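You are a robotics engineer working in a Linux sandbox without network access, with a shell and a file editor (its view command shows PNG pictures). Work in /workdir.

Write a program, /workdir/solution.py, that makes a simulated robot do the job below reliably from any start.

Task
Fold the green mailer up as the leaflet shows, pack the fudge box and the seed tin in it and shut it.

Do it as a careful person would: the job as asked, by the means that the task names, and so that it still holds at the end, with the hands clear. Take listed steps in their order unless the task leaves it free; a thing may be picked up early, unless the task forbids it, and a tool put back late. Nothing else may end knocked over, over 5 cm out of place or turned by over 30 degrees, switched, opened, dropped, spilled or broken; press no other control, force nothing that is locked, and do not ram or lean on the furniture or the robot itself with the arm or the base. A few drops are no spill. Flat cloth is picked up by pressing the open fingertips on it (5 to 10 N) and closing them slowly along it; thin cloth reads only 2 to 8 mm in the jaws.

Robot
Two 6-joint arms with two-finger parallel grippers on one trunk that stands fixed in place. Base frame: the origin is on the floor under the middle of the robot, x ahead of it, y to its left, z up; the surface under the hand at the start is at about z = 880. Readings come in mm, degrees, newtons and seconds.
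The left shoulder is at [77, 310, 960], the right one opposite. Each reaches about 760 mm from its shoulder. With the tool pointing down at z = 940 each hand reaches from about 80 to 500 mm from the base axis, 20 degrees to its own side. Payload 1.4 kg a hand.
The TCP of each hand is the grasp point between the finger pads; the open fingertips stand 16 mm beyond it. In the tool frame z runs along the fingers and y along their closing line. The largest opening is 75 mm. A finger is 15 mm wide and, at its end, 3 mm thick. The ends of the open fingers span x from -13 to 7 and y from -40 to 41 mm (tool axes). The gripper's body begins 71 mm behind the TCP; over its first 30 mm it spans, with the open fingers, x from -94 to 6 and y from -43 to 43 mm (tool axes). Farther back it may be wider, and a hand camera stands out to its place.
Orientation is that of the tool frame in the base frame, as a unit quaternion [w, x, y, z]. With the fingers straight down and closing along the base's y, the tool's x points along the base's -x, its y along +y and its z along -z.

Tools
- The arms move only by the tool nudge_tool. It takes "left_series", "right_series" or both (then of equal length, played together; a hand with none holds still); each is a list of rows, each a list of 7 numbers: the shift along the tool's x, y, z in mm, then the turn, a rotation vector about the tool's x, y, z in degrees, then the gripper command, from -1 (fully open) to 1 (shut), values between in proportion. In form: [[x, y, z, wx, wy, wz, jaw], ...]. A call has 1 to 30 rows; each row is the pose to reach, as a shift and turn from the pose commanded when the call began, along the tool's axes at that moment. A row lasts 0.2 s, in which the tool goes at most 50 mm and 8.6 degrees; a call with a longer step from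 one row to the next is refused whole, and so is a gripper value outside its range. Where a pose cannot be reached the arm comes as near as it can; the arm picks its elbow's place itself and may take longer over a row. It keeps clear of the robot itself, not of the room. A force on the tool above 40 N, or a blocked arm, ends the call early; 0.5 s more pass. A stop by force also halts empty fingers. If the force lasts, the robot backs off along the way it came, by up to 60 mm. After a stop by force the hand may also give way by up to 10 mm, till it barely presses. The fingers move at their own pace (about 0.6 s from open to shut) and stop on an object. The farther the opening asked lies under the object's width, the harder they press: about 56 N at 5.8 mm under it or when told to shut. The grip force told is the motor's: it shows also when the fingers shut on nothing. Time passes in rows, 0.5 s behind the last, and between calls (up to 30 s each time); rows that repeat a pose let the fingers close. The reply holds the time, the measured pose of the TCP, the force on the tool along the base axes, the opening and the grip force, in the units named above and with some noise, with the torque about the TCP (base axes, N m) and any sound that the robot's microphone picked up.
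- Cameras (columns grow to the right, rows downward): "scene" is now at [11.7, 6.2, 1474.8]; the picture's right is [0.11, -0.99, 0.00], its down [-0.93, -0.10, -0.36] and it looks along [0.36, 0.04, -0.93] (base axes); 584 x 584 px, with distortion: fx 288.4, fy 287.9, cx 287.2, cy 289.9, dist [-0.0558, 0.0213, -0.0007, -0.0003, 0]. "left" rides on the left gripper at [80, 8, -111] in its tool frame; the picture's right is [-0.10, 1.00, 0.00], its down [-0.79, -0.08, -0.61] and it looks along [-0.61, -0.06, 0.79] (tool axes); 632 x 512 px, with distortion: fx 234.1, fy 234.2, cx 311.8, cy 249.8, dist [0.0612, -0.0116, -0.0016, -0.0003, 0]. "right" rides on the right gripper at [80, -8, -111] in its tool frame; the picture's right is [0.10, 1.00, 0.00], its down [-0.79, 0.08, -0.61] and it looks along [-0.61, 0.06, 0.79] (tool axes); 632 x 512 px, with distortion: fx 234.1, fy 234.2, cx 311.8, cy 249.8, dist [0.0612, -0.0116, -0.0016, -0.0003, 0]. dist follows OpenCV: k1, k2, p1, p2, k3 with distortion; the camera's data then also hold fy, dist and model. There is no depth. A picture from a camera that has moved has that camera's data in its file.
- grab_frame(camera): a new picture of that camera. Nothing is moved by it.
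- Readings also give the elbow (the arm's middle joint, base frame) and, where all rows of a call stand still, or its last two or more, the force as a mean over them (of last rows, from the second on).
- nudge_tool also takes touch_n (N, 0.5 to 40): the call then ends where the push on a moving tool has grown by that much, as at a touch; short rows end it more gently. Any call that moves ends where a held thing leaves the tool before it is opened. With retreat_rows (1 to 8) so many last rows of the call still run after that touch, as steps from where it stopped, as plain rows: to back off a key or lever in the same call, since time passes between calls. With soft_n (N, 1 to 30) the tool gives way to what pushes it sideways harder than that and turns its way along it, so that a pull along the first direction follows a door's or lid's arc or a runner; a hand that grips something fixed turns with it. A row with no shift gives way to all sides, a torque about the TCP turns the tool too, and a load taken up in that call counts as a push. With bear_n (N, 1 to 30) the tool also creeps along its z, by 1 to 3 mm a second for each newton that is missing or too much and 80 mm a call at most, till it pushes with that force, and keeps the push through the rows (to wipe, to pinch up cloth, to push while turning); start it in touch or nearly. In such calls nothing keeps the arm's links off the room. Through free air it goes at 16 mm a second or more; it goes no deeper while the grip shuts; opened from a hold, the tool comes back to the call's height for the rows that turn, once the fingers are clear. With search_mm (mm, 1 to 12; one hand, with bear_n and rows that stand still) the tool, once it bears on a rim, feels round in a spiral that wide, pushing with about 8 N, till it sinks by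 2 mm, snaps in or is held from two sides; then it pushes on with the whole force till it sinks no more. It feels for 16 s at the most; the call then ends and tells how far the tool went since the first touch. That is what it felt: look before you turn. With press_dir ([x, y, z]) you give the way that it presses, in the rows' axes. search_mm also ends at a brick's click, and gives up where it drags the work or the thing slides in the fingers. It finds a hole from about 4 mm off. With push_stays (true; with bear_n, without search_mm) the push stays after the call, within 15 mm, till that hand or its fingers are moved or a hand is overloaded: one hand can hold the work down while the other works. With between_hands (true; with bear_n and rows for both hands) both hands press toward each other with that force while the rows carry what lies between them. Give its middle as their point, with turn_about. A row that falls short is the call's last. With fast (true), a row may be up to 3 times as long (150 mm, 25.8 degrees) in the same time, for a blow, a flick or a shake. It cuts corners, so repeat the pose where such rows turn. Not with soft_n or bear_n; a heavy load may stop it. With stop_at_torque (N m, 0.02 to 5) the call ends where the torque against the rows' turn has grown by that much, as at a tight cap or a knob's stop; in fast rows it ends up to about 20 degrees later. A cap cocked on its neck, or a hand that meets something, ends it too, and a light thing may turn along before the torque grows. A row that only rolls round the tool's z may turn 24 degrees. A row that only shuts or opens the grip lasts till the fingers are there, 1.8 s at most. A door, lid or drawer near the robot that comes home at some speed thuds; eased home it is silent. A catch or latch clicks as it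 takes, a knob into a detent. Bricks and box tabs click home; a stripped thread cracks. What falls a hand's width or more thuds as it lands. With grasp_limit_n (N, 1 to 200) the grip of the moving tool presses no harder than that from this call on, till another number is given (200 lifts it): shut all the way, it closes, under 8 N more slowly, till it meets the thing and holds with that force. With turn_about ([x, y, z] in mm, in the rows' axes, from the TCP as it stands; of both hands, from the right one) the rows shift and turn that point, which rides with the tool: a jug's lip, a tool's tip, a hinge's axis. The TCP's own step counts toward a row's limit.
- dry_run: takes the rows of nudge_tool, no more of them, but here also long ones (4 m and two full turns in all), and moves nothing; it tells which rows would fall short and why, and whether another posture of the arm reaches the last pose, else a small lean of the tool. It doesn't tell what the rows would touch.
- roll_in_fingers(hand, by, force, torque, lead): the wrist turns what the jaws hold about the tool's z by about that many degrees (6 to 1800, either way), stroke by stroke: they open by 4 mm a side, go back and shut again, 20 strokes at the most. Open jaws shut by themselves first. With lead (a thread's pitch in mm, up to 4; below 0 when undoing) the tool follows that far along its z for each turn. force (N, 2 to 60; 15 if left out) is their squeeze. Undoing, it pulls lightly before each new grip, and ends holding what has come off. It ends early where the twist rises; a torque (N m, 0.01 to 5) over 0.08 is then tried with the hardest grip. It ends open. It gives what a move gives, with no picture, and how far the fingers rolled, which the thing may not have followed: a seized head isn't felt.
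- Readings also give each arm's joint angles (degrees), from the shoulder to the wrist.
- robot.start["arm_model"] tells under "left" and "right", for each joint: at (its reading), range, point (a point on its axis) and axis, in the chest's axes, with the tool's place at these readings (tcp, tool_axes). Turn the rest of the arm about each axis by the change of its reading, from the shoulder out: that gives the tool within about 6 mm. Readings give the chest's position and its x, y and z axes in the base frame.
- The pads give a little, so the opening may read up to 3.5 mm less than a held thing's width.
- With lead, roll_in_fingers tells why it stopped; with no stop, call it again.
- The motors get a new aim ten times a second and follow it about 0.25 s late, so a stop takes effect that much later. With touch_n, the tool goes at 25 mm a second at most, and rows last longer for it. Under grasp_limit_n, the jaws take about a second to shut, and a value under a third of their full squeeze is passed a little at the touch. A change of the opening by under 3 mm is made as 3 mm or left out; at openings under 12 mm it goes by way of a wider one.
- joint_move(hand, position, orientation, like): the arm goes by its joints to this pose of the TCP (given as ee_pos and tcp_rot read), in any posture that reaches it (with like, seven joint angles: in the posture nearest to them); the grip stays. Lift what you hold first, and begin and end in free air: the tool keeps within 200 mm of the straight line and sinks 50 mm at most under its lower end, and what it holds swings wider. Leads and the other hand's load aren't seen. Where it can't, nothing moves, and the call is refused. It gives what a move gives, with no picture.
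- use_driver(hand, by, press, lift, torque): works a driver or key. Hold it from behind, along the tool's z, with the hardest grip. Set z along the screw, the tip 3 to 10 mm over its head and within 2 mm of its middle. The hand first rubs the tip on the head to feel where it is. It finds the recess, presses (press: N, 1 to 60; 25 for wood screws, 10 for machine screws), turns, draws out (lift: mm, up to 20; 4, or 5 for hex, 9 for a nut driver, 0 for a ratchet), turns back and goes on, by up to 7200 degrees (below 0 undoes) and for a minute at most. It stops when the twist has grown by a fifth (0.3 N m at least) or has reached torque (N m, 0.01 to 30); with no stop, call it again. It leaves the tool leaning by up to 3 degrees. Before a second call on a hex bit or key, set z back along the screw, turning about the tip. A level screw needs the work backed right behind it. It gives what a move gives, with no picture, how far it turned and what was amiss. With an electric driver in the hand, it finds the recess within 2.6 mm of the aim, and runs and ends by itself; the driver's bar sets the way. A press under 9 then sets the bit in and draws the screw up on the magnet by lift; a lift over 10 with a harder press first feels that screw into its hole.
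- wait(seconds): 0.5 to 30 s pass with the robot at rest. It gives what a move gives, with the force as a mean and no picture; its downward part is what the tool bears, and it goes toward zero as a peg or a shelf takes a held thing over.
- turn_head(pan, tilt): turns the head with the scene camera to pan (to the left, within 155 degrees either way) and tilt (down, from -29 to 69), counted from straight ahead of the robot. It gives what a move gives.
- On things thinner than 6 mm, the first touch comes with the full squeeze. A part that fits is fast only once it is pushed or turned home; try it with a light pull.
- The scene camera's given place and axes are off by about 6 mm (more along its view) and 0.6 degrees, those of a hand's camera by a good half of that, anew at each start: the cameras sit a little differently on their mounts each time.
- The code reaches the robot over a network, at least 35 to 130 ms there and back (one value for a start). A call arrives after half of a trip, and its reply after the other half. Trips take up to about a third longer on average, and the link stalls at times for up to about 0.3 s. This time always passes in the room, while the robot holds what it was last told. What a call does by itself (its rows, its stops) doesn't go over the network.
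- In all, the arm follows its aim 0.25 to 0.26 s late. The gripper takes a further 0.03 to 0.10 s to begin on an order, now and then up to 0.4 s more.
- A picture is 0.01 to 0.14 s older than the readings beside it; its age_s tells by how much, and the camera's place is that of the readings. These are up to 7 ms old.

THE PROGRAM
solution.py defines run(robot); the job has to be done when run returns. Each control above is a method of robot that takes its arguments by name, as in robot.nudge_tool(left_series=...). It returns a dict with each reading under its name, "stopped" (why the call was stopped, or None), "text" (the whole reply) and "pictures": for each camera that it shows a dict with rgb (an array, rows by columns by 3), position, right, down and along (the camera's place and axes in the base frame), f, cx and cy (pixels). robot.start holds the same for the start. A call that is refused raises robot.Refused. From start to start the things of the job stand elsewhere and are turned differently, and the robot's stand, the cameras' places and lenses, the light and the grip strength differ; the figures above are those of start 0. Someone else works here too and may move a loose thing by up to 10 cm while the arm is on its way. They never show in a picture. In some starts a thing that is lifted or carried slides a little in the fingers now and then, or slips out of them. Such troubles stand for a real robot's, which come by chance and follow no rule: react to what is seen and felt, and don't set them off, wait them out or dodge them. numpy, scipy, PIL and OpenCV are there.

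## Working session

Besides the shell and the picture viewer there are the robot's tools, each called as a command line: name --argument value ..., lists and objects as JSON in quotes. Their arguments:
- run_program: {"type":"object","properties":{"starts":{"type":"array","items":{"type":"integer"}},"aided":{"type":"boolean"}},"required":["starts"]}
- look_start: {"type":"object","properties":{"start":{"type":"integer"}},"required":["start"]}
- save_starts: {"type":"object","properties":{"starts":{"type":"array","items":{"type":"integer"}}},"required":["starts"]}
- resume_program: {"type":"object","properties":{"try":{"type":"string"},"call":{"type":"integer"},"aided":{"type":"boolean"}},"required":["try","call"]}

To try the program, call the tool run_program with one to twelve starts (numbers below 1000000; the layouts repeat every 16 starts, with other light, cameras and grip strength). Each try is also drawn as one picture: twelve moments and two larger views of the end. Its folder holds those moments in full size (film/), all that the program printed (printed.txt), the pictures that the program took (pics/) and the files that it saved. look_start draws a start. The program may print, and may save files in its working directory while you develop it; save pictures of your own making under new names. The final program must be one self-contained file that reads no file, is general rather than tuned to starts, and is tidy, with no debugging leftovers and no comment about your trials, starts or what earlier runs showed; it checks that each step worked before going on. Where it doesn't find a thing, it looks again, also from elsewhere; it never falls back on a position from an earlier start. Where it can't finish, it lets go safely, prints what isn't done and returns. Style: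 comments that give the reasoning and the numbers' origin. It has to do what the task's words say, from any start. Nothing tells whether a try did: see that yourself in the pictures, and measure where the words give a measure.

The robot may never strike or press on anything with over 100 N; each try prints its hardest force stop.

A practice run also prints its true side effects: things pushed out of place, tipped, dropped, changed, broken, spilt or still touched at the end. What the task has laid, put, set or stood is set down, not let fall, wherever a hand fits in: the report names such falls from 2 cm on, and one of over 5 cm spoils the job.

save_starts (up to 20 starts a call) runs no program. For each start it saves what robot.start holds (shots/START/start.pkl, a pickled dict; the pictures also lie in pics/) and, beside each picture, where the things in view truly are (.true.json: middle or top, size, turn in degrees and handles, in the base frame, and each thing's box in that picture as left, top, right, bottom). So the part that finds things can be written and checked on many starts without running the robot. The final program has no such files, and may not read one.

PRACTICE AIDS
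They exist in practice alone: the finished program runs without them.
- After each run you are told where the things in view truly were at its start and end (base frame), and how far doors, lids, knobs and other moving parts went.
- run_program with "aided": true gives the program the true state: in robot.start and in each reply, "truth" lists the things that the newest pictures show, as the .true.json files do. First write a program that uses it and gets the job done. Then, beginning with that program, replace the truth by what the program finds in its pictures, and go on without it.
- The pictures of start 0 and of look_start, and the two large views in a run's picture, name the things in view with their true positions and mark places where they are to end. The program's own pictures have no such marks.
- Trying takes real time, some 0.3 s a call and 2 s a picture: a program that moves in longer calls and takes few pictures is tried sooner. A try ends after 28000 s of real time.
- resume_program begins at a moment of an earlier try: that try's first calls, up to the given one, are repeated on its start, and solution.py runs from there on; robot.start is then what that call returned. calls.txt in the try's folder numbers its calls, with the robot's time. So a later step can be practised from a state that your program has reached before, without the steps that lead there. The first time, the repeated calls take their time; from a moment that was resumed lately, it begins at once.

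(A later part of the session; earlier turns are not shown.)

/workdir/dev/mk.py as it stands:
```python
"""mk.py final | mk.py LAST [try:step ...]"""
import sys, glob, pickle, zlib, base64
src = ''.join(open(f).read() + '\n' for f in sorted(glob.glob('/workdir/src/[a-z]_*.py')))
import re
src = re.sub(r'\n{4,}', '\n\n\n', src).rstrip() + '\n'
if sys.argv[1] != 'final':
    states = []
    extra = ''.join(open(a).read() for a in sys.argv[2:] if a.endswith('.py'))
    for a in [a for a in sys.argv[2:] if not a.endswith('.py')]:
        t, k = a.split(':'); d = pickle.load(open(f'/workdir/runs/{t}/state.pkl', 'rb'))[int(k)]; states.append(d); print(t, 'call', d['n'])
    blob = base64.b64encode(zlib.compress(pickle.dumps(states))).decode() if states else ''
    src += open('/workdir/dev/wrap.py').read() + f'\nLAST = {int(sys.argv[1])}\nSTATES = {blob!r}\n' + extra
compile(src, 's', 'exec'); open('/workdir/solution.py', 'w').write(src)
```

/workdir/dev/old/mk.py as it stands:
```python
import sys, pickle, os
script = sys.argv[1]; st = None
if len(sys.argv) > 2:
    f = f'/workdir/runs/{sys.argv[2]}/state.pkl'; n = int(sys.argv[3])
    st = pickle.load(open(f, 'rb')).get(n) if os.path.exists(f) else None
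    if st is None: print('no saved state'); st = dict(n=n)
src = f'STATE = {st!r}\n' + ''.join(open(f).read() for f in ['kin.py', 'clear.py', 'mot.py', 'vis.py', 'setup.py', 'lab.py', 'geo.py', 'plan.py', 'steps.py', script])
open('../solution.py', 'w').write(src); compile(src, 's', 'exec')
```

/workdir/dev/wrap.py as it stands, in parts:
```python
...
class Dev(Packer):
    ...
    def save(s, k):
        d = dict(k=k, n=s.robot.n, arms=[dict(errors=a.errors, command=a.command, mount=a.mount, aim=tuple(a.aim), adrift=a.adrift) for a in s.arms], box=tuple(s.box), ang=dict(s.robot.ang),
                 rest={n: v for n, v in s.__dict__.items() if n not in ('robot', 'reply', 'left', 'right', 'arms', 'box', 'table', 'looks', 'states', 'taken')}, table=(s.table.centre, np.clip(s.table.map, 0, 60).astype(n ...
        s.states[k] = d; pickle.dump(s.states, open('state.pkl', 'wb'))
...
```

```bash
cd /workdir/dev; d=$(ls -d ../runs/* | tail -1); grep -E 'RESULT|trouble|>>' $d/log.txt | cut -c1-200; grep -v 'travel:\|feel_table' $d/log.txt | sed 's/<run//; s/experiment:/e/' | cut -c1-170 | head -16
```

```text
RESULT {'lift': [(0.5,), (1.5,), (3,), (6, 9, 12)]} drop 1.1 BA 10.3 lag [1.7 3.2 0.3]
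RESULT {} drop 1.3 BA 10.8 lag [0.  3.6 2.4]
RESULT {'hl': 40} drop 1.2 BA 10.8 lag [-0.2  3.8  2.4]
RESULT {'hy': 0} drop 1.3 BA 10.8 lag [-0.7  4.5  2.2]
RESULT {} drop 1.4 BA 10.9 lag [-1.1  4.8  2.8]
## variant {'lift': [(0.5,), (1.5,), (3,), (6, 9, 12)]} room 20
   look 33 approach moved[-0.6 -0.  -0.2] err[2.2 1.  0. ] 8s
[34 46] e1800 l[-6.3 83.0 1.7] d[6.3 3.0 4.6] F[-3.1 0.0 27.0] w0.0 M[331 84 742]-59
[40 51] e1804 r[39.9 -99.3 5.0] d[-1.8 9.6 1.0] F[0.8 -5.3 4.7] w75.2
[41 53] e1805 l[-7.0 79.8 1.5] d[7.0 6.2 4.8] F[-4.8 2.5 24.6] w0.0 r[39.7 -90.0 7.2] d[-1.7 -3.8 -1.6] F[1.2 -7.3 -0.1] w75.2
[42 54] e1808 r[39.4 -90.0 6.9] d[-1.4 -3.7 -2.8] F[2.6 -10.3 4.3] w75.2
[43 54] e1808 r[39.6 -90.4 6.7] d[-1.6 -3.4 -4.1] F[1.9 -12.0 6.9] w75.2
[44 55] e1808 r[39.6 -90.4 6.6] d[-1.6 -3.4 -5.6] F[2.2 -11.1 8.1] w75.2
[45 56] e1810 r[39.5 -90.0 9.2] d[-1.4 -3.8 -1.4] F[1.6 -8.6 -3.2] w75.2 BA=0.4
[46 57] e1810 r[39.6 -89.7 13.4] d[-1.6 -4.0 -2.1] F[-0.3 -7.5 -2.5] w75.2 M[331 84 743]-59/2 LOW=0.2 BA=1.6 ROW=0.2
[47 58] e1810 r[39.7 -89.4 18.4] d[-1.6 -4.0 -2.0] F[0.2 -7.2 -3.0] w75.2 M[332 84 745]-59/3 FR=0.5 LOW=0.5 BA=2.9 ROW=0.5
[48 59] e1810 r[39.7 -86.2 47.4] d[-1.7 -3.2 -0.3] F[-0.8 -8.1 -3.3] w75.2 M[332 84 753]-59/10 FR=4.0 LOW=1.8 BA=10.3 ROW=1.8
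RESULT {'lift': [(0.5,), (1.5,), (3,), (6, 9, 12)]} drop 1.1 BA 10.3 lag [1.7 3.2 0.3]
[49 60] e1812 r[38.4 -83.0 48.5] d[-0.3 -6.4 -1.3] F[-1.5 4.4 -0.8] w75.2 M[331 84 742]-59 FR=0.3 LOW=0.0 BA=0.0 ROW=0.0
[50 61] e1813 l[-5.6 83.7 2.9] d[5.6 2.3 3.5] F[-2.7 -0.7 26.1] w0.0 r[39.4 -104.2 35.9] d[-1.4 0.9 1.0] F[0.4 3.5 -1.0] w75.2
## variant {} room 20
```

```bash
cd /workdir/dev; (echo "L = (0.5, 1.5, 3, 6, 9, 12, 15, 18, 21, 24, 27, 30, 33); VARIANTS = [dict(lift=[L], hold=6), dict(lift=[L]), dict(lift=[L], hold=6, hl=40, hy=0), dict(lift=[L[:-3]], hold=6)]"; cat x3.py) > /tmp/x.py; python3 mk.py 0 066_start19:0 /tmp/x.py
```

```text
066_start19 call 28
```

resume_program --try "066_start19" --call 28 --aided true

```text
start 19: the program ran to its end; ended at 121 s after 67 calls; force stops 0; side effects: gift box back is still touched; picture: runs/072_start19/film.png
truly, at the start (base frame, mm): green mailer middle [331.0, 84.0, 741.0], turned -59.0 degrees; fudge box middle [416.0, -285.0, 759.0], turned 120.0 degrees; green mailer inside top [335.0, 86.0, 743.0], turned -59.0 degrees; seed tin middle [505.0, -240.0, 758.0], turned 113.0 degrees; coffee bean beaker middle [340.0, -650.0, 920.0], turned 90.0 degrees; sponge middle [485.0, -555.0, 896.0]; green mailer front wall middle [247.0, 33.0, 741.0], turned to 0.0 degrees (shut 90.0, open 0.0); green mailer left front ear middle [178.0, 149.0, 741.0], turned to -0.0 degrees (shut 90.0, open 0.0); green mailer left outer wall middle [258.0, 204.0, 741.0], turned to 0.0 degrees (shut 90.0, open 0.0); green mailer left wall top middle [240.0, 235.0, 741.0], turned to 0.0 degrees (shut 90.0, open 0.0); green mailer back wall middle [416.0, 135.0, 741.0], turned to -0.0 degrees (shut 90.0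, open 0.0); green mailer left inner wall middle [221.0, 265.0, 741.0], turned to 0.0 degrees (shut 90.0, open 0.0); green mailer left back ear middle [345.0, 250.0, 741.0], turned to 0.0 degrees (shut 90.0, open 0.0); green mailer right front ear middle [318.0, -82.0, 741.0], turned to -0.0 degrees (shut 90.0, open 0.0); green mailer right outer wall middle [404.0, -37.0, 741.0], turned to 0.0 degrees (shut 90.0, open 0.0); green mailer right wall top middle [423.0, -67.0, 741.0], turned to 0.0 degrees (shut 90.0, open 0.0)
truly, at the end (base frame, mm): green mailer middle [337.0, 82.0, 748.0], turned -57.0 degrees; fudge box middle [416.0, -285.0, 759.0], turned 120.0 degrees; green mailer inside top [340.0, 85.0, 749.0], turned -57.0 degrees; seed tin middle [505.0, -240.0, 758.0], turned 113.0 degrees; green mailer back wall middle [420.0, 136.0, 741.0], turned to 5.4 degrees (shut 90.0, open 0.0); green mailer front wall middle [254.0, 30.0, 758.0], turned to 1.1 degrees (shut 90.0, open 0.0); green mailer right front ear middle [327.0, -84.0, 757.0], turned to -0.2 degrees (shut 90.0, open 0.0); green mailer lid middle [502.0, 188.0, 742.0], turned to 0.1 degrees (shut 90.0, open 0.0); green mailer left back ear middle [346.0, 249.0, 742.0], turned to 0.0 degrees (shut 90.0, open 0.0); green mailer right back ear middle [491.0, 21.0, 742.0], turned to 0.0 degrees (shut 90.0, open 0.0); green mailer right outer wall middle [413.0, -36.0, 749.0], turned to 1.3 degrees (shut 90.0, open 0.0); green mailer left outer wall middle [261.0, 201.0, 749.0], turned to 1.3 degrees (shut 90.0, open 0.0); green mailer left lid wing middle [438.0, 291.0, 742.0], turned to 0.1 degrees (shut 90.0, open 0.0); green mailer right lid wing middle [569.0, 86.0, 742.0], turned to 0.0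 degrees (shut 90.0, open 0.0); green mailer right wall top middle [432.0, -67.0, 749.0], turned to -0.0 degrees (shut 90.0, open 0.0); green mailer left front ear middle [182.0, 143.0, 751.0], turned to -12.5 degrees (shut 90.0, open 0.0)
truly, parts that move: green mailer front wall turns from 90 (shut) to 0 (open) degrees: 0 at the start, -0.3 to 5.6 on the way, 1.1 at the end; green mailer left front ear turns from 90 (shut) to 0 (open) degrees: -0 at the start, -15.5 to 0.7 on the way, -12.5 at the end; green mailer left outer wall turns from 90 (shut) to 0 (open) degrees: 0 at the start, 0 to 3.2 on the way, 1.3 at the end; green mailer left wall top turns from 90 (shut) to 0 (open) degrees: 0 at the start, -0.1 to 0 on the way, -0 at the end; green mailer back wall turns from 90 (shut) to 0 (open) degrees: -0 at the start, -0 to 21.9 on the way, 5.4 at the end; green mailer left inner wall turns from 90 (shut) to 0 (open) degrees: 0 at the start, 0 to 0 on the way, 0 at the end; green mailer left back ear turns from 90 (shut) to 0 (open) degrees: 0 at the start, 0 to 0 on the way, 0 at the end; green mailer right front ear turns from 90 (shut) to 0 (open) degrees: -0 at the start, -0.2 to -0 on the way, -0.2 at the end
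```

```bash
cd /workdir/dev; d=$(ls -d ../runs/* | tail -1); grep -B2 -E 'RESULT|trouble|>>' $d/log.txt | sed 's/<run//; s/experiment:/e/' | cut -c1-200
```

```text
[44 55] e1808 r[38.9 -90.6 6.8] d[-0.9 -3.2 -5.6] F[1.4 -10.7 8.6] w75.2
[45 60] e1810 r[35.8 -21.2 127.3] d[2.2 -40.7 -13.6] F[-0.0 -3.4 0.1] w75.2 FR=-0.3
RESULT {'lift': [(0.5, 1.5, 3, 6, 9, 12, 15, 18, 21, 24, 27, 30, 33)], 'hold': 6} drop 1.0 BA 0.1 lag [-2.2 40.7 13.6]
--
[60 75] e1808 r[38.2 -90.3 6.4] d[-0.2 -3.4 -6.8] F[1.1 -10.2 8.8] w75.2
[61 78] e1810 r[35.1 -22.3 127.8] d[2.9 -39.6 -14.2] F[-0.5 -4.0 -0.4] w75.2
RESULT {'lift': [(0.5, 1.5, 3, 6, 9, 12, 15, 18, 21, 24, 27, 30, 33)]} drop 1.1 BA 0.2 lag [-2.9 39.6 14.2]
--
[76 94] e1808 r[38.8 -90.4 6.2] d[-0.8 -3.3 -5.6] F[1.6 -7.6 11.1] w75.2 BA=0.0
[77 99] e1810 r[34.8 -21.1 126.7] d[3.2 -40.8 -13.5] F[0.1 -2.4 -1.6] w75.2 BA=0.3 RFE=-0.2
RESULT {'lift': [(0.5, 1.5, 3, 6, 9, 12, 15, 18, 21, 24, 27, 30, 33)], 'hold': 6, 'hl': 40, 'hy': 0} drop 1.6 BA 0.3 lag [-3.2 40.8 13.5]
--
[92 115] e1808 r[39.1 -89.9 6.4] d[-1.0 -3.9 -7.0] F[1.8 -11.8 10.1] w75.2
[93 118] e1810 r[40.3 -71.0 87.9] d[-2.3 -5.7 -1.7] F[-0.1 -6.9 -1.6] w75.2 M[339 85 766]-58/22 FR=5.6 LOW=3.2 BA=21.9 ROW=3.2
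RESULT {'lift': [(0.5, 1.5, 3, 6, 9, 12, 15, 18, 21, 24)], 'hold': 6} drop 1.4 BA 21.9 lag [2.3 5.7 1.7]
```

```bash
cd /workdir/dev; (echo "VARIANTS = [dict(lift=[(0.5, 1.5, 3, 6, 9, 12), (14,), (16,), (18,), (20,), (22,), (24,), (26,), (28,), (30,), (33,)], hl=40, hy=0)]"; sed 's/^                self.move({arm: \[on_arc(how, angle, F, drop=drop) for angle in angles\]}, hold=P\[.hold.\])/&\n                if angles[0] in (18, 22, 26): self.picture("scene"); self.picture("right"); self.picture("left")/' x3.py) > /tmp/x.py; grep -c 'self.picture' /tmp/x.py; python3 mk.py 0 066_start19:0 /tmp/x.py
```

```text
1
066_start19 call 28
```

resume_program --try "066_start19" --call 28 --aided true

```text
start 19: the program ran to its end; ended at 69 s after 38 calls; force stops 0; side effects: gift box back is still touched; picture: runs/073_start19/film.png
truly, at the start (base frame, mm): green mailer middle [331.0, 84.0, 741.0], turned -59.0 degrees; fudge box middle [416.0, -285.0, 759.0], turned 120.0 degrees; green mailer inside top [335.0, 86.0, 743.0], turned -59.0 degrees; seed tin middle [505.0, -240.0, 758.0], turned 113.0 degrees; coffee bean beaker middle [340.0, -650.0, 920.0], turned 90.0 degrees; sponge middle [485.0, -555.0, 896.0]; green mailer front wall middle [247.0, 33.0, 741.0], turned to 0.0 degrees (shut 90.0, open 0.0); green mailer left front ear middle [178.0, 149.0, 741.0], turned to -0.0 degrees (shut 90.0, open 0.0); green mailer left outer wall middle [258.0, 204.0, 741.0], turned to 0.0 degrees (shut 90.0, open 0.0); green mailer left wall top middle [240.0, 235.0, 741.0], turned to 0.0 degrees (shut 90.0, open 0.0); green mailer back wall middle [416.0, 135.0, 741.0], turned to -0.0 degrees (shut 90.0, open 0.0); green mailer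 left inner wall middle [221.0, 265.0, 741.0], turned to 0.0 degrees (shut 90.0, open 0.0); green mailer left back ear middle [345.0, 250.0, 741.0], turned to 0.0 degrees (shut 90.0, open 0.0); green mailer right front ear middle [318.0, -82.0, 741.0], turned to -0.0 degrees (shut 90.0, open 0.0); green mailer right outer wall middle [404.0, -37.0, 741.0], turned to 0.0 degrees (shut 90.0, open 0.0); green mailer right wall top middle [423.0, -67.0, 741.0], turned to 0.0 degrees (shut 90.0, open 0.0)
truly, at the end (base frame, mm): green mailer middle [331.0, 84.0, 742.0], turned -59.0 degrees; fudge box middle [416.0, -285.0, 759.0], turned 120.0 degrees; green mailer inside top [335.0, 86.0, 744.0], turned -59.0 degrees; seed tin middle [505.0, -240.0, 758.0], turned 113.0 degrees; green mailer back wall middle [416.0, 135.0, 741.0], turned to 0.7 degrees (shut 90.0, open 0.0); green mailer front wall middle [247.0, 32.0, 743.0], turned to -0.2 degrees (shut 90.0, open 0.0); green mailer right front ear middle [318.0, -82.0, 743.0], turned to -0.3 degrees (shut 90.0, open 0.0); green mailer lid middle [499.0, 186.0, 741.0], turned to 0.0 degrees (shut 90.0, open 0.0); green mailer left back ear middle [345.0, 250.0, 742.0], turned to 0.0 degrees (shut 90.0, open 0.0); green mailer right outer wall middle [405.0, -37.0, 742.0], turned to 0.1 degrees (shut 90.0, open 0.0); green mailer right back ear middle [485.0, 19.0, 742.0], turned to 0.0 degrees (shut 90.0, open 0.0); green mailer left outer wall middle [258.0, 204.0, 742.0], turned to 0.2 degrees (shut 90.0, open 0.0); green mailer left lid wing middle [437.0, 290.0, 742.0], turned to 0.0 degrees (shut 90.0, open 0.0); green mailer right wall top middle [423.0, -68.0, 742.0], turned to -0.0 degrees (shut 90.0,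 open 0.0); green mailer right lid wing middle [564.0, 83.0, 742.0], turned to 0.0 degrees (shut 90.0, open 0.0); green mailer left wall top middle [240.0, 235.0, 743.0], turned to -0.0 degrees (shut 90.0, open 0.0)
truly, parts that move: green mailer front wall turns from 90 (shut) to 0 (open) degrees: 0 at the start, -0.2 to 6.5 on the way, -0.2 at the end; green mailer left front ear turns from 90 (shut) to 0 (open) degrees: -0 at the start, -10.2 to -0 on the way, -10.2 at the end; green mailer left outer wall turns from 90 (shut) to 0 (open) degrees: 0 at the start, 0 to 2.6 on the way, 0.2 at the end; green mailer left wall top turns from 90 (shut) to 0 (open) degrees: 0 at the start, 0 to 0 on the way, -0 at the end; green mailer back wall turns from 90 (shut) to 0 (open) degrees: -0 at the start, -0 to 15.5 on the way, 0.7 at the end; green mailer left inner wall turns from 90 (shut) to 0 (open) degrees: 0 at the start, 0 to 0 on the way, 0 at the end; green mailer left back ear turns from 90 (shut) to 0 (open) degrees: 0 at the start, 0 to 0 on the way, 0 at the end; green mailer right front ear turns from 90 (shut) to 0 (open) degrees: -0 at the start, -0.3 to -0 on the way, -0.3 at the end
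```

```bash
cd /workdir/dev; d=$(ls -d ../runs/* | tail -1); tail -16 $d/log.txt | sed 's/<run//; s/experiment:/e/' | cut -c1-200; python3 - $d <<'E'
from PIL import Image
import glob,sys
d=sys.argv[1]; o=Image.new('RGB',(1896,1024))
for k,(s,r) in enumerate(zip(sorted(glob.glob(d+'/pics/*scene.png'))[-3:],sorted(glob.glob(d+'/pics/*right.png'))[-3:])):
    o.paste(Image.open(s).crop((150,170,340,324)).resize((632,512),Image.LANCZOS),(632*k,0)); o.paste(Image.open(r).rotate(180),(632*k,512))
o.save('/tmp/v.png')
E
```

```text
[43 55] e1808 r[38.4 -90.2 7.0] d[-0.3 -3.6 -4.4] F[-1.4 -6.2 5.0] w75.2
[44 56] e1808 r[38.3 -90.1 6.8] d[-0.3 -3.7 -5.6] F[0.9 -10.8 8.0] w75.2
[45 58] e1810 r[38.6 -85.9 48.3] d[-0.5 -3.6 -1.2] F[0.2 -8.6 -2.8] w75.2 M[333 84 754]-59/10 FR=4.0 LOW=1.9 BA=10.5 ROW=1.8
[46 58] e1810 r[38.6 -84.3 55.1] d[-0.5 -3.6 -1.2] F[-2.2 -7.8 -2.7] w75.2 M[333 85 756]-59/12 FR=4.9 LOW=2.2 BA=12.2 ROW=2.1
[47 59] e1810 r[38.8 -82.6 61.9] d[-0.7 -3.5 -1.3] F[-0.7 -7.3 -2.0] w75.2 M[333 85 758]-59/14 FR=5.6 LOW=2.4 BA=14.0 ROW=2.3
[48 60] e1810 r[38.6 -80.8 68.0] d[-0.5 -3.3 -0.9] F[-0.4 -9.3 -2.8] w75.2 M[334 85 759]-59/16 FR=6.5 LOW=2.6 BA=15.5
[52 61] e1810 r[36.1 -45.5 84.9] d[2.0 -36.3 -11.2] F[-0.7 0.9 -1.7] w75.2 M[331 84 742]-59/1 FR=-0.2 LFE=-10.2 LOW=0.2 BA=0.7 RFE=-0.3 ROW=0.1
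[53 62] e1810 r[35.1 -38.3 91.7] d[3.0 -41.1 -11.6] F[-0.9 -0.7 -2.2] w75.2
[57 63] e1810 r[36.1 -36.1 98.2] d[1.9 -40.6 -11.8] F[-1.4 3.2 -1.8] w75.2
[58 64] e1810 r[37.0 -33.3 104.0] d[1.0 -40.5 -11.3] F[-1.1 -0.6 -3.0] w75.2
[62 65] e1810 r[36.5 -29.5 110.4] d[1.5 -41.1 -11.5] F[-0.8 -0.3 -1.2] w75.2
[63 66] e1810 r[36.9 -27.4 116.7] d[1.1 -39.9 -11.9] F[-0.8 -0.2 -2.4] w75.2
[64 67] e1810 r[37.5 -20.9 127.4] d[0.5 -41.0 -13.7] F[0.4 -5.3 -0.2] w75.2
RESULT {'lift': [(0.5, 1.5, 3, 6, 9, 12), (14,), (16,), (18,), (20,), (22,), (24,), (26,), (28,), (30,), (33,)], 'hl': 40, 'hy': 0} drop 1.1 BA 0.7 lag [-0.5 41.  13.7]
[65 68] e1813 r[39.4 -79.7 51.1] d[-1.4 -9.7 -3.9] F[0.6 0.4 2.0] w75.2
[66 69] e1814 l[-6.0 80.9 1.6] d[6.0 5.1 4.3] F[-4.1 -0.4 26.8] w0.0 r[39.6 -102.3 37.3] d[-1.6 -1.1 -0.3] F[-1.0 4.0 -2.2] w75.2
```

```bash
cd /workdir; ls; wc -l src/*; ls runs | tail -5
```

```text
dev
pics
runs
shots
solution.py
src
start0
v
  112 src/a_geometry.py
  155 src/b_arm.py
  102 src/c_mailer.py
  319 src/d_vision.py
  189 src/e_motion.py
  795 src/f_job.py
 1672 total
069_start19
070_start19
071_start19
072_start19
073_start19
```

```bash
cd /workdir; cat src/f_job.py
```

```text
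# --------------------------------------------------------------------------------------- job

class Packer(Body):
    """The job. Every step begins and ends with both hands free."""

    def __init__(self, robot):
        super().__init__(robot)
        # The folds as last seen, and as they spring back to if the action in hand fails. self.box
        # has them as they should be by now.
        self.seen, self.sprung = {}, {}
        self.table = None

    # ----------------------------------------------------------------------- looking and checking

    def aim(self, *arguments, **options):
        return self.box.aim(*arguments, **options)

    def fold(self, name):
        return self.box.folds.get(name, 0)

    def expect(self, folds):
        self.box = self.box.bent(folds)

    def look(self):
        views = [self.view()] + [self.view(arm) for arm in self.arms]
        guesses = [self.box.folds, self.seen, {**self.box.folds, **self.sprung}]
        guesses = [folds for k, folds in enumerate(guesses) if folds not in guesses[:k]]
        self.box = track(views, self.box, guesses)
        self.seen = self.box.folds

    def approach(self, stand_offs):
        """Travel to aims near the mailer (by arm, as functions, since the mailer may be moved
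        meanwhile) and look, until the hands stand where they should."""
        for _ in range(3):
            for arm, aim in stand_offs.items():
                self.travel(arm, aim())
            self.look()
            if all(apart(arm.aim.pose, aim().pose)[0] < 15 for arm, aim in stand_offs.items()):
                return
        raise Trouble('the mailer does not lie still')

    def park(self, arm):
        """Out of the scene camera's way, beside the table's middle."""
        spot = [300, 480, 970] if arm is self.left else [270, -380, 980]
        self.travel(arm, Aim(pose(turn(V, 180), spot), OPEN))

    def watch(self, arm):
        """Point the hand at the mailer from its side, where the camera sees walls and lid edge-on.
        Of the postures that do so, the nearest one is best."""
        site = Box(level(*self.box.pose[:3, 3], -90), {})
        postures = [leaning(*lean, azimuth) for lean in ((58, 0), (58, 30), (45, 30))
                    for azimuth in (0, -40, 190)]
        aims = [site.aim(arm, (0, 30, 50) - 235 * axes[:, 2], axes, OPEN) for axes in postures]
        aims.sort(key=lambda aim: abs(arm.solve(aim.pose)[0][5] - arm.solve(arm.aim.pose)[0][5]) // 60)
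        self.travel(arm, self.choose(aims, lambda aim: [{arm: aim}]))

    def step(self, what, action, done):
        """Do an action, stand back and look, and repeat it if it has not worked."""
        for _ in range(5):
            if done():
                return
            try:
                action()
            except (Trouble, self.robot.Refused) as trouble:
                print(f'{what}: {trouble}')
                # Both stop pushing first, or the one would shove the mailer once the other is off.
                self.move({arm: [arm.aim.withdrawn(0)] for arm in self.arms})
                for arm in self.arms:
                    self.release(arm)
            for arm in self.arms:
                self.watch(arm)
            self.look()
            self.sprung = {}
        if not done():
            raise Trouble('it did not work in five goes')

    # ------------------------------------------------------------------------------- getting ready

    def find_blank(self):
        """The flat blank by the scene camera as it is read, turning the head if need be."""
        for pan in (None, 10, 50, -30):
            if pan is not None:
                self.robot.turn_head(pan=pan, tilt=65)
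            view = self.picture('scene')
            rough = search_box(view, self.box, 400, np.arange(-180, 180, 5), cell=8)[1]
            score, blank = search_box(view, rough, 20, np.arange(-4, 5), cell=3)
            if score > 0.6:
                return view, blank
        raise Trouble('the mailer is not to be seen')

    def viewpoints(self, arm):
        """Five postures like those of the work, as unlike each other as can be, from which the
        hand's camera sees a good part of the blank past the fingers."""
        rng = np.random.default_rng(0)
        site, cloud = Box(level(*self.box.pose[:3, 3], -90), {}), self.box.cloud()
        aims = []
        for _ in range(400):
            aim = site.aim(arm, rng.uniform([-40, -90, 75], [200, 90, 150]),
                           leaning(*rng.uniform([0, -15, -200], [60, 40, 20])), OPEN)
            x, y, z = apply(inv(aim.pose @ arm.mount), cloud).T
            visible = (np.abs(x) < 1.25 * z) & (y > -z) & (y < 0.4 * np.abs(x) - 0.1 * z)
            if visible.mean() > 0.45 and self.ease({arm: aim}) > 20:
                aims.append(aim)
        if len(aims) < 5:
            raise Trouble(f'the mailer lies out of reach of the {arm.name} hand')
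        angles = np.array([arm.solve(aim.pose)[0] for aim in aims])
        angles /= angles.std(0)
        chosen = [np.linalg.norm(angles - angles.mean(0), axis=1).argmin()]
        while len(chosen) < 5:
            chosen.append(np.linalg.norm(angles[:, None] - angles[chosen], axis=2).min(1).argmax())
        return [aims[k] for k in sorted(chosen, key=lambda k: angles[k, 5])]

    def get_ready(self):
        """Calibrate arms and cameras on the flat blank, which must lie still meanwhile."""
        for arm in self.arms:
            self.park(arm)
        _, blank = self.find_blank()
        for _ in range(3):
            self.box, shots = blank, {arm: [] for arm in self.arms}
            for arm in self.arms:
                for aim in self.viewpoints(arm):
                    self.travel(arm, aim)
                    shots[arm].append(self.picture(arm.name))
                self.park(arm)
            scene, blank = self.find_blank()
            if (apart(blank.pose, self.box.pose) < [6, 2.5]).all():
                break
        else:
            raise Trouble('the mailer does not lie still')
        self.box = calibrate(shots, blank)
        for arm in self.arms:
            arm.aim = Aim(arm.true_pose(arm.command), OPEN)
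        read = scene.pose
        fit_box([scene], self.box, (0, 0, 0), {}, (6, 0.6), (14, 10, 6, 4, 3, 3))
        self.scene_error = inv(read) @ scene.pose
        self.table = Table(scene, self.box)

    # ---------------------------------------------------------------------------- moving the mailer

    def pinch(self, arm, grip):
        """Close the open jaws on card; empty they would read 0, on one layer they read 2."""
        self.move({arm: [grip.opened(arm.aim.gap), grip.opened(0)]}, step=25, hold=2)
        if self.width(arm) < 0.8:
            raise Trouble(f'the {arm.name} hand has missed the card')

    def feel_table(self, arm, aim):
        """How far below an aim the fingertip meets the table. It is felt for in small steps,
        because along its fingers the arm is stiff (up to 8 N per mm)."""
        felt = []
        for drop in range(-4, 17, 2):
            self.move({arm: [aim.moved(shift(-drop * Z))]})
            felt.append(np.array([self.lag(arm)[2], self.upward_force(arm)]))
            if (felt[-1] - np.min(felt, axis=0) > [1.8, 6]).any():
                return drop - felt[-1][0]
        raise Trouble(f'the {arm.name} hand does not meet the table')

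    def free_way(self, x, y):
        """Poses through which the mailer can be slid, without meeting anything or leaving the
        table, to as near x, y as can be, with the lid pointing away from the robot."""
        start = self.box.pose
        cloud = Box(np.eye(4), self.box.folds).cloud()
        cloud = cloud[cloud[:, 2] < 50]  # the rest passes over the goods
        handle = shift([75, -68, 0])  # where it is held

        def room(at):
            return self.table.room(apply(at, cloud))

        def passable(way):
            return all(room(between(A @ handle, B @ handle, share) @ inv(handle)) >= needed
                       for A, B in zip([start] + way, way) for share in np.arange(0.1, 1.05, 0.1))

        needed = min(room(start) - 2, 4)
        changes = product(range(-50, 51, 10), range(-40, 141, 10), range(-20, 21, 5))
        # A mm toward or away from the robot, or a degree, costs more reach than a mm sideways.
        for dx, dy, angle in sorted(changes, key=lambda d: np.linalg.norm(np.multiply(d, (2.5, 1, 12)))):
            site = level(x + dx, y + dy, start[2, 3], angle - 90)
            sideways_first = pose(site[:3, :3], [start[0, 3], *site[1:3, 3]])
            for way in ([site], [sideways_first, site]):
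                if room(site) > 9 and passable(way):
                    return way
        raise Trouble('there is no room on the table')

    def push_blank(self):
        """Nearer than x = 220 the shoulder plate keeps the hands from the blank's front edge. So
        push the side that is farther out by its edge, till that half of the front is clear."""
        def shortfall(arm):
            return 226 - apply(self.box.pose, (-85 * arm.side, -131, 0))[0]

        def at_edge(posture, travel, drop=0, force=0):
            return self.aim(arm, (205, travel - 68, 2 - drop), leaning(*posture), 0, force * V)

        arm = min(self.arms, key=shortfall)
        for _ in range(4):
            if shortfall(arm) < 7:
                return
            # At these leans the wrist stands over the fingertip, which slides without jamming.
            how = self.choose([(14, 0, 180), (-14, 0, 0), (0, -14, 90)],
                              lambda how: [{arm: at_edge(how, -9, -45)}])
            self.approach({arm: lambda: at_edge(how, -9, -45)})
            drop = self.feel_table(arm, at_edge(how, -9))
            self.move({arm: [at_edge(how, -9, drop - 3), at_edge(how, -9, drop - 1.2)]}, hold=1)
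            # The blank turns as it goes, so the front moves only 0.6 times as far as the finger.
            travel = min(shortfall(arm) / 0.6, 45)
            self.move({arm: [at_edge(how, travel, drop - 1.2, 1.5)]}, step=8, hold=1)
            self.move({arm: [at_edge(how, travel - 12, -5), at_edge(how, travel - 12, -45)]})
            self.look()

    def hold_front(self, arm, way=()):
        """Pinch the front wall, slide the mailer through the poses of a way and hold it down.
        Returns the aim of that grip."""
        def grip(box, option):
            point = apply(folded('base', box.folds), (option[0], -68, 30))
            return box.aim(arm, point, leaning(option[1], 3, option[2]))

        boxes = [Box(at, {}) for at in way]
        option = self.choose(product((75, 35), (28, 40, 15), (180, 0)),
                             lambda option: [{arm: grip(box, option)} for box in [self.box] + boxes])
        self.approach({arm: lambda: grip(self.box, option).withdrawn(66).opened(40)})
        self.pinch(arm, grip(self.box, option))
        self.expect({'base': 0})
        if way:
            self.box = Box(way[-1], self.box.folds)
            self.move({arm: [grip(box, option).moved(shift(2 * Z)) for box in boxes]},
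                      step=16, swing=5)
        self.move({arm: [grip(self.box, option).pressing(-6 * Z)]})
        return grip(self.box, option)

    def slide(self, x, y):
        """Bring the mailer to a workplace, unless it lies there already."""
        way = self.free_way(x, y)
        if (apart(self.box.pose, way[-1]) > [15, 5]).any():
            self.hold_front(self.right, way)
            self.release(self.right)
            self.expect({'base': self.seen.get('base', 0)})

    def tilted(self, arm, grip, roll, pitch):
        """A grip turned so that it rolls the mailer over the base's edge on this hand's side.
        The weight hangs behind a grip on the front wall; pitch bends that wall to bear it."""
        motion = about([-108 * arm.side, 0, 0], V, -roll * arm.side) @ about([0, -66.5, 1.5], U, pitch)
        return grip.moved(shift(Z) @ self.box.pose @ motion @ inv(self.box.pose))

    def push(self, arm, name, folds, point, axes, force=0):
        """The aim of shut fingers behind a point of a panel, with the creases at these angles."""
        frame = folded(name, {**self.box.folds, **folds})
        return self.aim(arm, apply(frame, (*point, CARD / 2 - 7)), axes, 0, force * frame[:3, 2])

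    # ---------------------------------------------------------------------------- front and back

    def on_one_finger(self, arm, point, side, gap, posture, pitch, force):
        """The aim that stands the near (side 1) or far (-1) finger on a point."""
        lean, azimuth, yaw = posture
        jaws = turn(Z, yaw) @ turn(U, pitch)
        # The finger is 15 mm wide, so it stands on a corner when it leans.
        return self.aim(arm, point + side * gap / 2 * jaws[:, 1] + 7 * sind(lean) * Z,
                        jaws @ leaning(lean, 0, azimuth), gap, force)

    def raise_front(self):
        """No finger gets under flat card, but a pad pressed against the cut edge lifts it by
        friction. That is too weak for the front crease, 65 mm away, and enough for the back one,
        198 mm away. So the other hand holds the back wall down while all before it is lifted. The
        bend that stays keeps the edge in the air, and the finger takes it again, lower down. Now
        the holding hand steps over onto the base, and the front wall can be pushed over."""
        def on_arc(how, angle, force=10, off=0, drop=0, hinge=-66.5):
            arm, u, posture, pitch, _ = how
            # From 40 degrees on, the edge slides up the pad and the tip gets behind the wall.
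            radius = np.interp(angle, [40, 80], [131 + hinge, 53])
            point = np.array([u, hinge - radius * cosd(angle) - off, radius * sind(angle) - drop])
            toward = np.array([0, sind(max(angle, 90)), cosd(max(angle, 90))])
            # Yawed by 3 degrees, the finger meets the edge with its lowest corner.
            return self.on_one_finger(
                arm, point, 1, np.interp(angle, [33, 68], [OPEN, 22]), (*posture, 3),
                np.interp(angle, [50, 150], [pitch, 25]), force * toward)

        def hold(how, pitch, gap=46, against=0):
            # Nearly in line with the push, or that would spin the blank round the holding finger.
            arm, u, *_, (lean, yaw) = how
            point = [40 - u, 86, CARD - 1.5] - gap * (pitch > 0) * turn(Z, yaw) @ V
            return self.on_one_finger(self.other(arm), point, np.sign(pitch), gap, (lean, 180, yaw),
                                      pitch, (0, -against, -22))

        def stances(how):
            pairs = [((36,), 8), ((68, 7), 3), ((155,), 3), ((0, 0, 8, 3), -12, 0, 2),
                     ((33, 10, 0, 0, 66.5), -5, 0)]
            return [{how[0]: on_arc(how, *at), self.other(how[0]): hold(how, *held)}
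                    for at, *held in pairs]

        def check_edge():
            # Without the card before it, the finger would run some 30 mm past its aim.
            if self.lag(arm) @ self.box.pose[:3, 1] > 20:
< truncated lines 290-503 >
...       self.move({right: [grip.pressing(-6 * Z)]})
        return grip

    def push_wing_back(self):
        """Lifting the lid has bent its left wing forward, where the rising side would catch it."""
        def before_wing(wing, lid):
            point = self.on_panel('right wing', {'right wing': wing, 'lid': lid}, 138, 195, 7)
            return self.aim(self.left, point, turn(V, 52) @ leaning(0, 18, -90))

        self.approach({self.left: lambda: before_wing(45, 0).withdrawn(60)})
        self.expect({'left wing': -5, 'lid': -4})
        # The lid's crease gives nearly as much as the wing's.
        self.move({self.left: [before_wing(45, 0), before_wing(-32, -22)]}, hold=5)
        self.move({self.left: [before_wing(-8, -8), before_wing(-8, -8).withdrawn(70)]})

    def lock_left_side(self):
        grip = self.hold_right_side()
        if not self.ears_in(self.left):
            self.fold_ears(self.left)
        for _ in range(3):
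            if self.fold('left wing') > 2:
                self.push_wing_back()
                self.watch(self.left)
                self.look()
        self.raise_side(self.left, grip, 8, 0, 6)
        self.look()
        self.roll_over(self.left)
        self.release(self.left)
        # Packing and shutting need the mailer midway between the arms.
        self.watch(self.left)
        grips = []
        for at in self.free_way(385, 55):
            self.box = Box(at, self.box.folds)
            grips.append(self.at_side(self.right, 105, 25, 0))
        self.move({self.right: [grip.moved(shift(3 * Z)) for grip in grips] + grips[-1:]},
                  step=15, swing=5, hold=1)
        self.release(self.right)

    # -------------------------------------------------------------------------------------- goods

    def find(self, name):
        """Look for a good with the scene camera: with the arms aside, and with the head turned."""
        near = level(430, -50, self.box.pose[2, 3] + BOARD + GOODS[name][2] / 2, 0)
        for pan in (None, None, -30, 10):
            view = self.view()
            good = find_good(view, name, near, 380)
            if good is not None:
                # With wood all round, it lies on the table and not on the board.
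                around = apply(good, np.insert(SQUARE * GOODS[name][:2] * [0.3, 0.9], 2, 0, axis=1))
                columns, rows = view.project(around).T
                return good @ shift(-BOARD * map_coordinates(view.wood(good[:3, 3]), [rows, columns], order=0).all() * Z)
            for arm in self.arms:
                self.park(arm)
            if pan is not None:
                self.robot.turn_head(pan=pan, tilt=65)
        raise Trouble(f'the {name} is not to be seen')

    def pack(self, name, u, squeeze):
        """Take a good by its long sides and set it down u mm to the right of the base's middle.
        There the hand must lean 28 degrees away from the open lid. If it cannot take the good at
        that slant, the good touches down with one end and swivels level in the light grip."""
        def grip(arm, slant, angle):
            foot = good @ level(0, 0, -GOODS[name][2] / 2, angle)
            return Box(foot, {}).aim(arm, (0, 0, 4), leaning(0, slant, -90), OPEN)

        def stances(how):
            return [{how[0]: aim} for aim in (grip(*how), grip(*how).withdrawn(55, 30))]

        def place():
            return self.aim(arm, (-arm.side * u, 6, CARD + 4), leaning(0, max(how[1], 28), -90))

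        def holds():
            return self.width(arm) > GOODS[name][1] - 7

        def check_grip():
            if not holds():
                raise Trouble(f'the {name} is not in the hand')

        def set_down(aim, above):
            self.move({arm: [aim.withdrawn(0, above), aim.withdrawn(0, 15), aim]}, hold=1)
            self.move({arm: [aim.opened(63)] * 2}, grasp_limit_n=200)
            self.move({arm: [aim.opened(63).withdrawn(20, 55)]}, step=30)

        self.park(self.right)
        good = self.find(name)
        for _ in range(4):
            how = self.choose(product(self.arms[::-1], (28, 40, 14, 0), (90, -90)), stances)
            arm = how[0]
            if arm is self.left:
                self.park(self.right)
            self.travel(arm, grip(*how).withdrawn(55, 30))
            before, good = good, find_good(self.view(arm), name, good, 120)
            if good is None:
                self.park(arm)
                good = self.find(name)
                self.travel(arm, grip(*how).withdrawn(55, 30))
            if (apart(before, good) < [15, 20]).all():
                break
        else:
            raise Trouble(f'the {name} does not lie still')
        self.move({arm: [grip(*how).withdrawn(0, 30), grip(*how)]}, step=25, hold=1)
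        taken = arm.aim.opened(0)
        self.move({arm: [taken]}, grasp_limit_n=squeeze)
        check_grip()
        load = [(x, 0, 12 - x * sind(how[1]), 32) for x in (-30, 0, 30)]
        try:
            self.move({arm: [taken.withdrawn(0, 35)]}, step=15)
            check_grip()
            self.travel(arm, place().withdrawn(0, 100), load)
            check_grip()
            self.look()
            set_down(place(), 90)
        finally:
            if arm.aim.gap == 0 and holds():  # something went wrong on the way: put it back
                self.travel(arm, taken.withdrawn(0, 35), load)
                set_down(taken, 30)

    def is_packed(self, name):
        """Whether the scene camera shows the good on the base, clear of walls and wings."""
        near = self.box.pose @ shift((CARD + GOODS[name][2] / 2) * Z)
        good = find_good(self.view(), name, near, 60)
        if good is None:
            return False
        corners = np.insert(SQUARE * GOODS[name][:2] / 2, 2, 0, axis=1)
        return bool((np.abs(apply(inv(near) @ good, corners)[:, :2]) < [88, 72]).all())

    # ---------------------------------------------------------------------------------------- lid

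    def on_panel(self, name, folds, u, v, inside=0):
        """A point of the blank, inside mm off the middle of the card, with these folds changed."""
        return apply(folded(name, {**self.box.folds, **folds}), (u, v, CARD / 2 + inside))

    def take_flap(self):
        """The left hand holds the lid by the tuck flap."""
        def grip():
            tilt = self.fold('back') + self.fold('lid') + self.fold('flap') - 90
            return self.aim(self.left, self.on_panel('flap', {}, 60, 286.5),
                            turn(U, tilt) @ leaning(50, 0, 0))

        self.approach({self.left: lambda: grip().withdrawn(60).opened(50)})
        self.pinch(self.left, grip())

    def fold_flap(self):
        """One left finger pushes the flap over, till the other comes down behind the lid and the
        jaws can squeeze the two together. The right hand, which holds the lid, bears the push."""
        left, right, held = self.left, self.right, self.right.aim

        def jaws(angle, gap, force=0, radius=45):
            tilt = turn(U, self.fold('back') + self.fold('lid') - 90)
            axes = tilt @ leaning(55, 10, 0)
            finger = self.on_panel('flap', {'flap': angle}, 45, 261.5 + radius, -3)
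            return self.aim(left, finger + gap / 2 * axes[:, 1], axes, gap,
                            -force * (turn(U, angle) @ tilt)[:, 1])

        self.approach({left: lambda: jaws(-20, 55, radius=100)})
        self.expect({'flap': 65})
        self.move({left: [jaws(-20, 55)]})
        for angle, gap in ((10, 55), (50, 55), (90, 55), (108, 50), (122, 40)):
            push = jaws(angle, gap, 5)
            self.move({left: [push], right: [held.pressing(-push.force * [1, 1, 0] * (angle < 90))]})
        self.move({left: [left.aim]}, hold=5)
        self.move({left: [jaws(105, 58), jaws(80, 58), jaws(55, 58), jaws(40, 58, radius=85)]})

    def fork(self, arm, u, inside, gap=62, lid=None):
        """The aim of jaws that reach over the lid's edge from the side."""
        lid = self.fold('lid') if lid is None else lid
        posture = (75, 0, 180) if arm is self.right else (55, 0, 0)
        return self.aim(arm, self.on_panel('lid', {'lid': lid}, u, 193.5, inside),
                        turn(U, self.fold('back') + lid - 90) @ leaning(*posture), gap)

    def take_wing(self, arm):
        """The open jaws come from behind the wing and slide over the lid's edge, which wedges the
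        wing in; shut, they press it flat against the lid."""
        self.approach({arm: lambda: self.fork(arm, 180, -48)})
        self.expect({arm.name + ' wing': 170})
        self.move({arm: [self.fork(arm, *at) for at in ((140, -48), (130, -10), (100, 8))]}, step=18)
        self.move({arm: [self.fork(arm, 68, 8)]}, step=12)
        self.move({arm: [self.fork(arm, 68, 2, 0)]}, hold=3)

    def leave_wing(self, arm):
        """Pressed flat for some seconds, the wing springs back to about 100 degrees."""
        self.expect({arm.name + ' wing': 100})
        self.move({arm: [self.fork(arm, *at) for at in [(68, 2)] * 3 + [(110, 8), (160, 0)]]}, step=16)

    def fold_lid_edges(self):
        left, right = self.left, self.right
        self.take_flap()
        self.take_wing(right)
        self.release(left)
        self.take_wing(left)
        self.move({left: [left.aim]}, hold=15)
        self.leave_wing(left)
        self.fold_flap()
        # A push on the upright lid would only slide the mailer. Held as it is now, the lid can be
        # swung forward, and then keeps a slant on which a finger can bear down.
        most = self.choose((55, 50, 45, 40), lambda lid: [{right: self.fork(right, 68, 2, 0, lid)}], 0, 1)
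        rest = 0.6 * most - 6
        self.move({right: [self.fork(right, 68, 2, 0, lid)
                           for lid in np.linspace(self.fold('lid'), most, 7)[1:]]}, hold=6)
        self.move({right: [self.fork(right, 68, 2, 0, lid) for lid in np.linspace(most, rest, 4)[1:]]})
        self.expect({'lid': rest})
        self.leave_wing(right)

    def lid_edges_in(self):
        return (min(self.fold('left wing'), self.fold('right wing')) > 86 and self.fold('flap') > 48
                and self.fold('lid') > 12)

    def shut(self):
        """The flap has to be bent past square to get in behind the front wall. So the left hand
        draws the lid half down, takes the corner of lid and flap between its jaws and squeezes it
        while it guides the flap in; a right finger keeps the mailer from sliding away."""
        left, right = self.left, self.right

        def jaws(pitch):
            return turn(U, pitch) @ leaning(27, 0, 180)

        def on_lid(lid, pitch, depth=40, gap=54, force=0):
            """The far finger on the lid, depth mm from its corner."""
            off = 1.5 + depth * sind(max(pitch - lid, 0))
            point = self.on_panel('lid', {'lid': lid}, 0, 261.5 - depth, -off)
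            return self.aim(left, point + gap / 2 * jaws(pitch)[:, 1], jaws(pitch), gap, -force * Z)

        def drawing(lid):
            # The pad rubs down the lid as it goes, which holds the light mailer on the table.
            return on_lid(lid, np.interp(lid, [20, 46], [20, -5]),
                          np.interp(lid, [start, 46], [6, 22]), OPEN)

        def astride(lid, flap, force=0):
            back = self.on_panel('lid', {'lid': lid}, 0, 221.5, -1.5)
            front = self.on_panel('flap', {'lid': lid, 'flap': flap}, 0, 301.5, -1.5)
            return self.aim(left, (back + front) / 2, jaws(lid + flap / 2 - 90),
                            np.linalg.norm(back - front), force * V)

        def backstop(force=0, off=0):
            return self.aim(right, (25, 71 + off, 42), leaning(50, -15, -80), 0, -force * V)

        start = min(self.fold('lid'), 45) - 7
        self.approach({left: lambda: drawing(start).withdrawn(65),
                       right: lambda: backstop(off=24).withdrawn(45)})
        self.expect({'lid': 90, 'flap': 90})
        self.sprung = {'lid': 42, 'flap': 68}
        self.move({left: [drawing(start)], right: [backstop(off=13), backstop()]})
        self.move({left: [drawing(lid) for lid in np.linspace(start, 46, 6)[1:]]}, step=8, hold=1)
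        self.move({left: [astride(56, 66)]}, step=12)
        for way, force in ([(52, 85)], 2), ([(55, 97), (57, 109)], 4), ([(66, 109)], 4), ([(73, 108)], 3):
            self.move({left: [astride(*angles, force) for angles in way], right: [backstop(force)]},
                      step=12, hold=1)
        self.move({left: [on_lid(74, 25), on_lid(77, 10), on_lid(84, 0), on_lid(90, -8, force=3),
                          on_lid(91, -8, force=10)]}, step=8, hold=6)
        self.move({left: [on_lid(90, -8).withdrawn(0, up) for up in (0, 8, 25, 60)],
                   right: [backstop(off=20), backstop(off=24).withdrawn(45)]}, step=12)

    def let_go(self):
        """Open both hands and take them away, as far as that can still be done."""
        for action, arm in product((self.release, self.park), self.arms):
            try:
                action(arm)
            except (Trouble, self.robot.Refused) as trouble:
                print(f'The {arm.name} hand stays where it is: {trouble}.')

    def steps(self):
        """What is to be done, how, and what shows that it is done."""
        return [
            ('raise the front wall', self.raise_front, lambda: self.fold('front') > 70),
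            # At first the finger would lift the base, so that is held. Then the lid sweeps over the
            # base, and holding the side panel next to it is enough.
            ('lift the lid', lambda: self.raise_back(45, 76, 0), lambda: self.fold('back') > 25),
            ('raise the back wall', lambda: self.raise_back(178, 136, 20),
             lambda: self.fold('back') > 57),
            ('fold the left ears in', self.fold_left_ears, lambda: self.ears_in(self.left)),
            ('fold the right ears in', self.fold_right_ears, lambda: self.ears_in(self.right)),
            ('lock the right side', self.lock_right_side, lambda: self.side_locked(self.right)),
            ('lock the left side', self.lock_left_side, lambda: self.side_locked(self.left)),
            # 9 N carry the light carton and leave it whole; the tin bears more.
            ('pack the fudge box', lambda: self.pack('fudge box', -34, 9),
             lambda: self.is_packed('fudge box')),
            ('pack the seed tin', lambda: self.pack('seed tin', 38, 16),
             lambda: self.is_packed('seed tin')),
            ('fold wings and flap in', self.fold_lid_edges, self.lid_edges_in),
            ('shut the lid', self.shut, lambda: self.fold('lid') > 86 and self.fold('flap') > 80)]


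def run(robot):
    packer = Packer(robot)
    steps = packer.steps()
    try:
        packer.get_ready()
        while steps:
            packer.step(*steps[0])
            steps.pop(0)
    except (Trouble, robot.Refused) as trouble:
        print(f'Stopped: {trouble}. Not done: {"; ".join(step[0] for step in steps)}.')
        packer.let_go()
```

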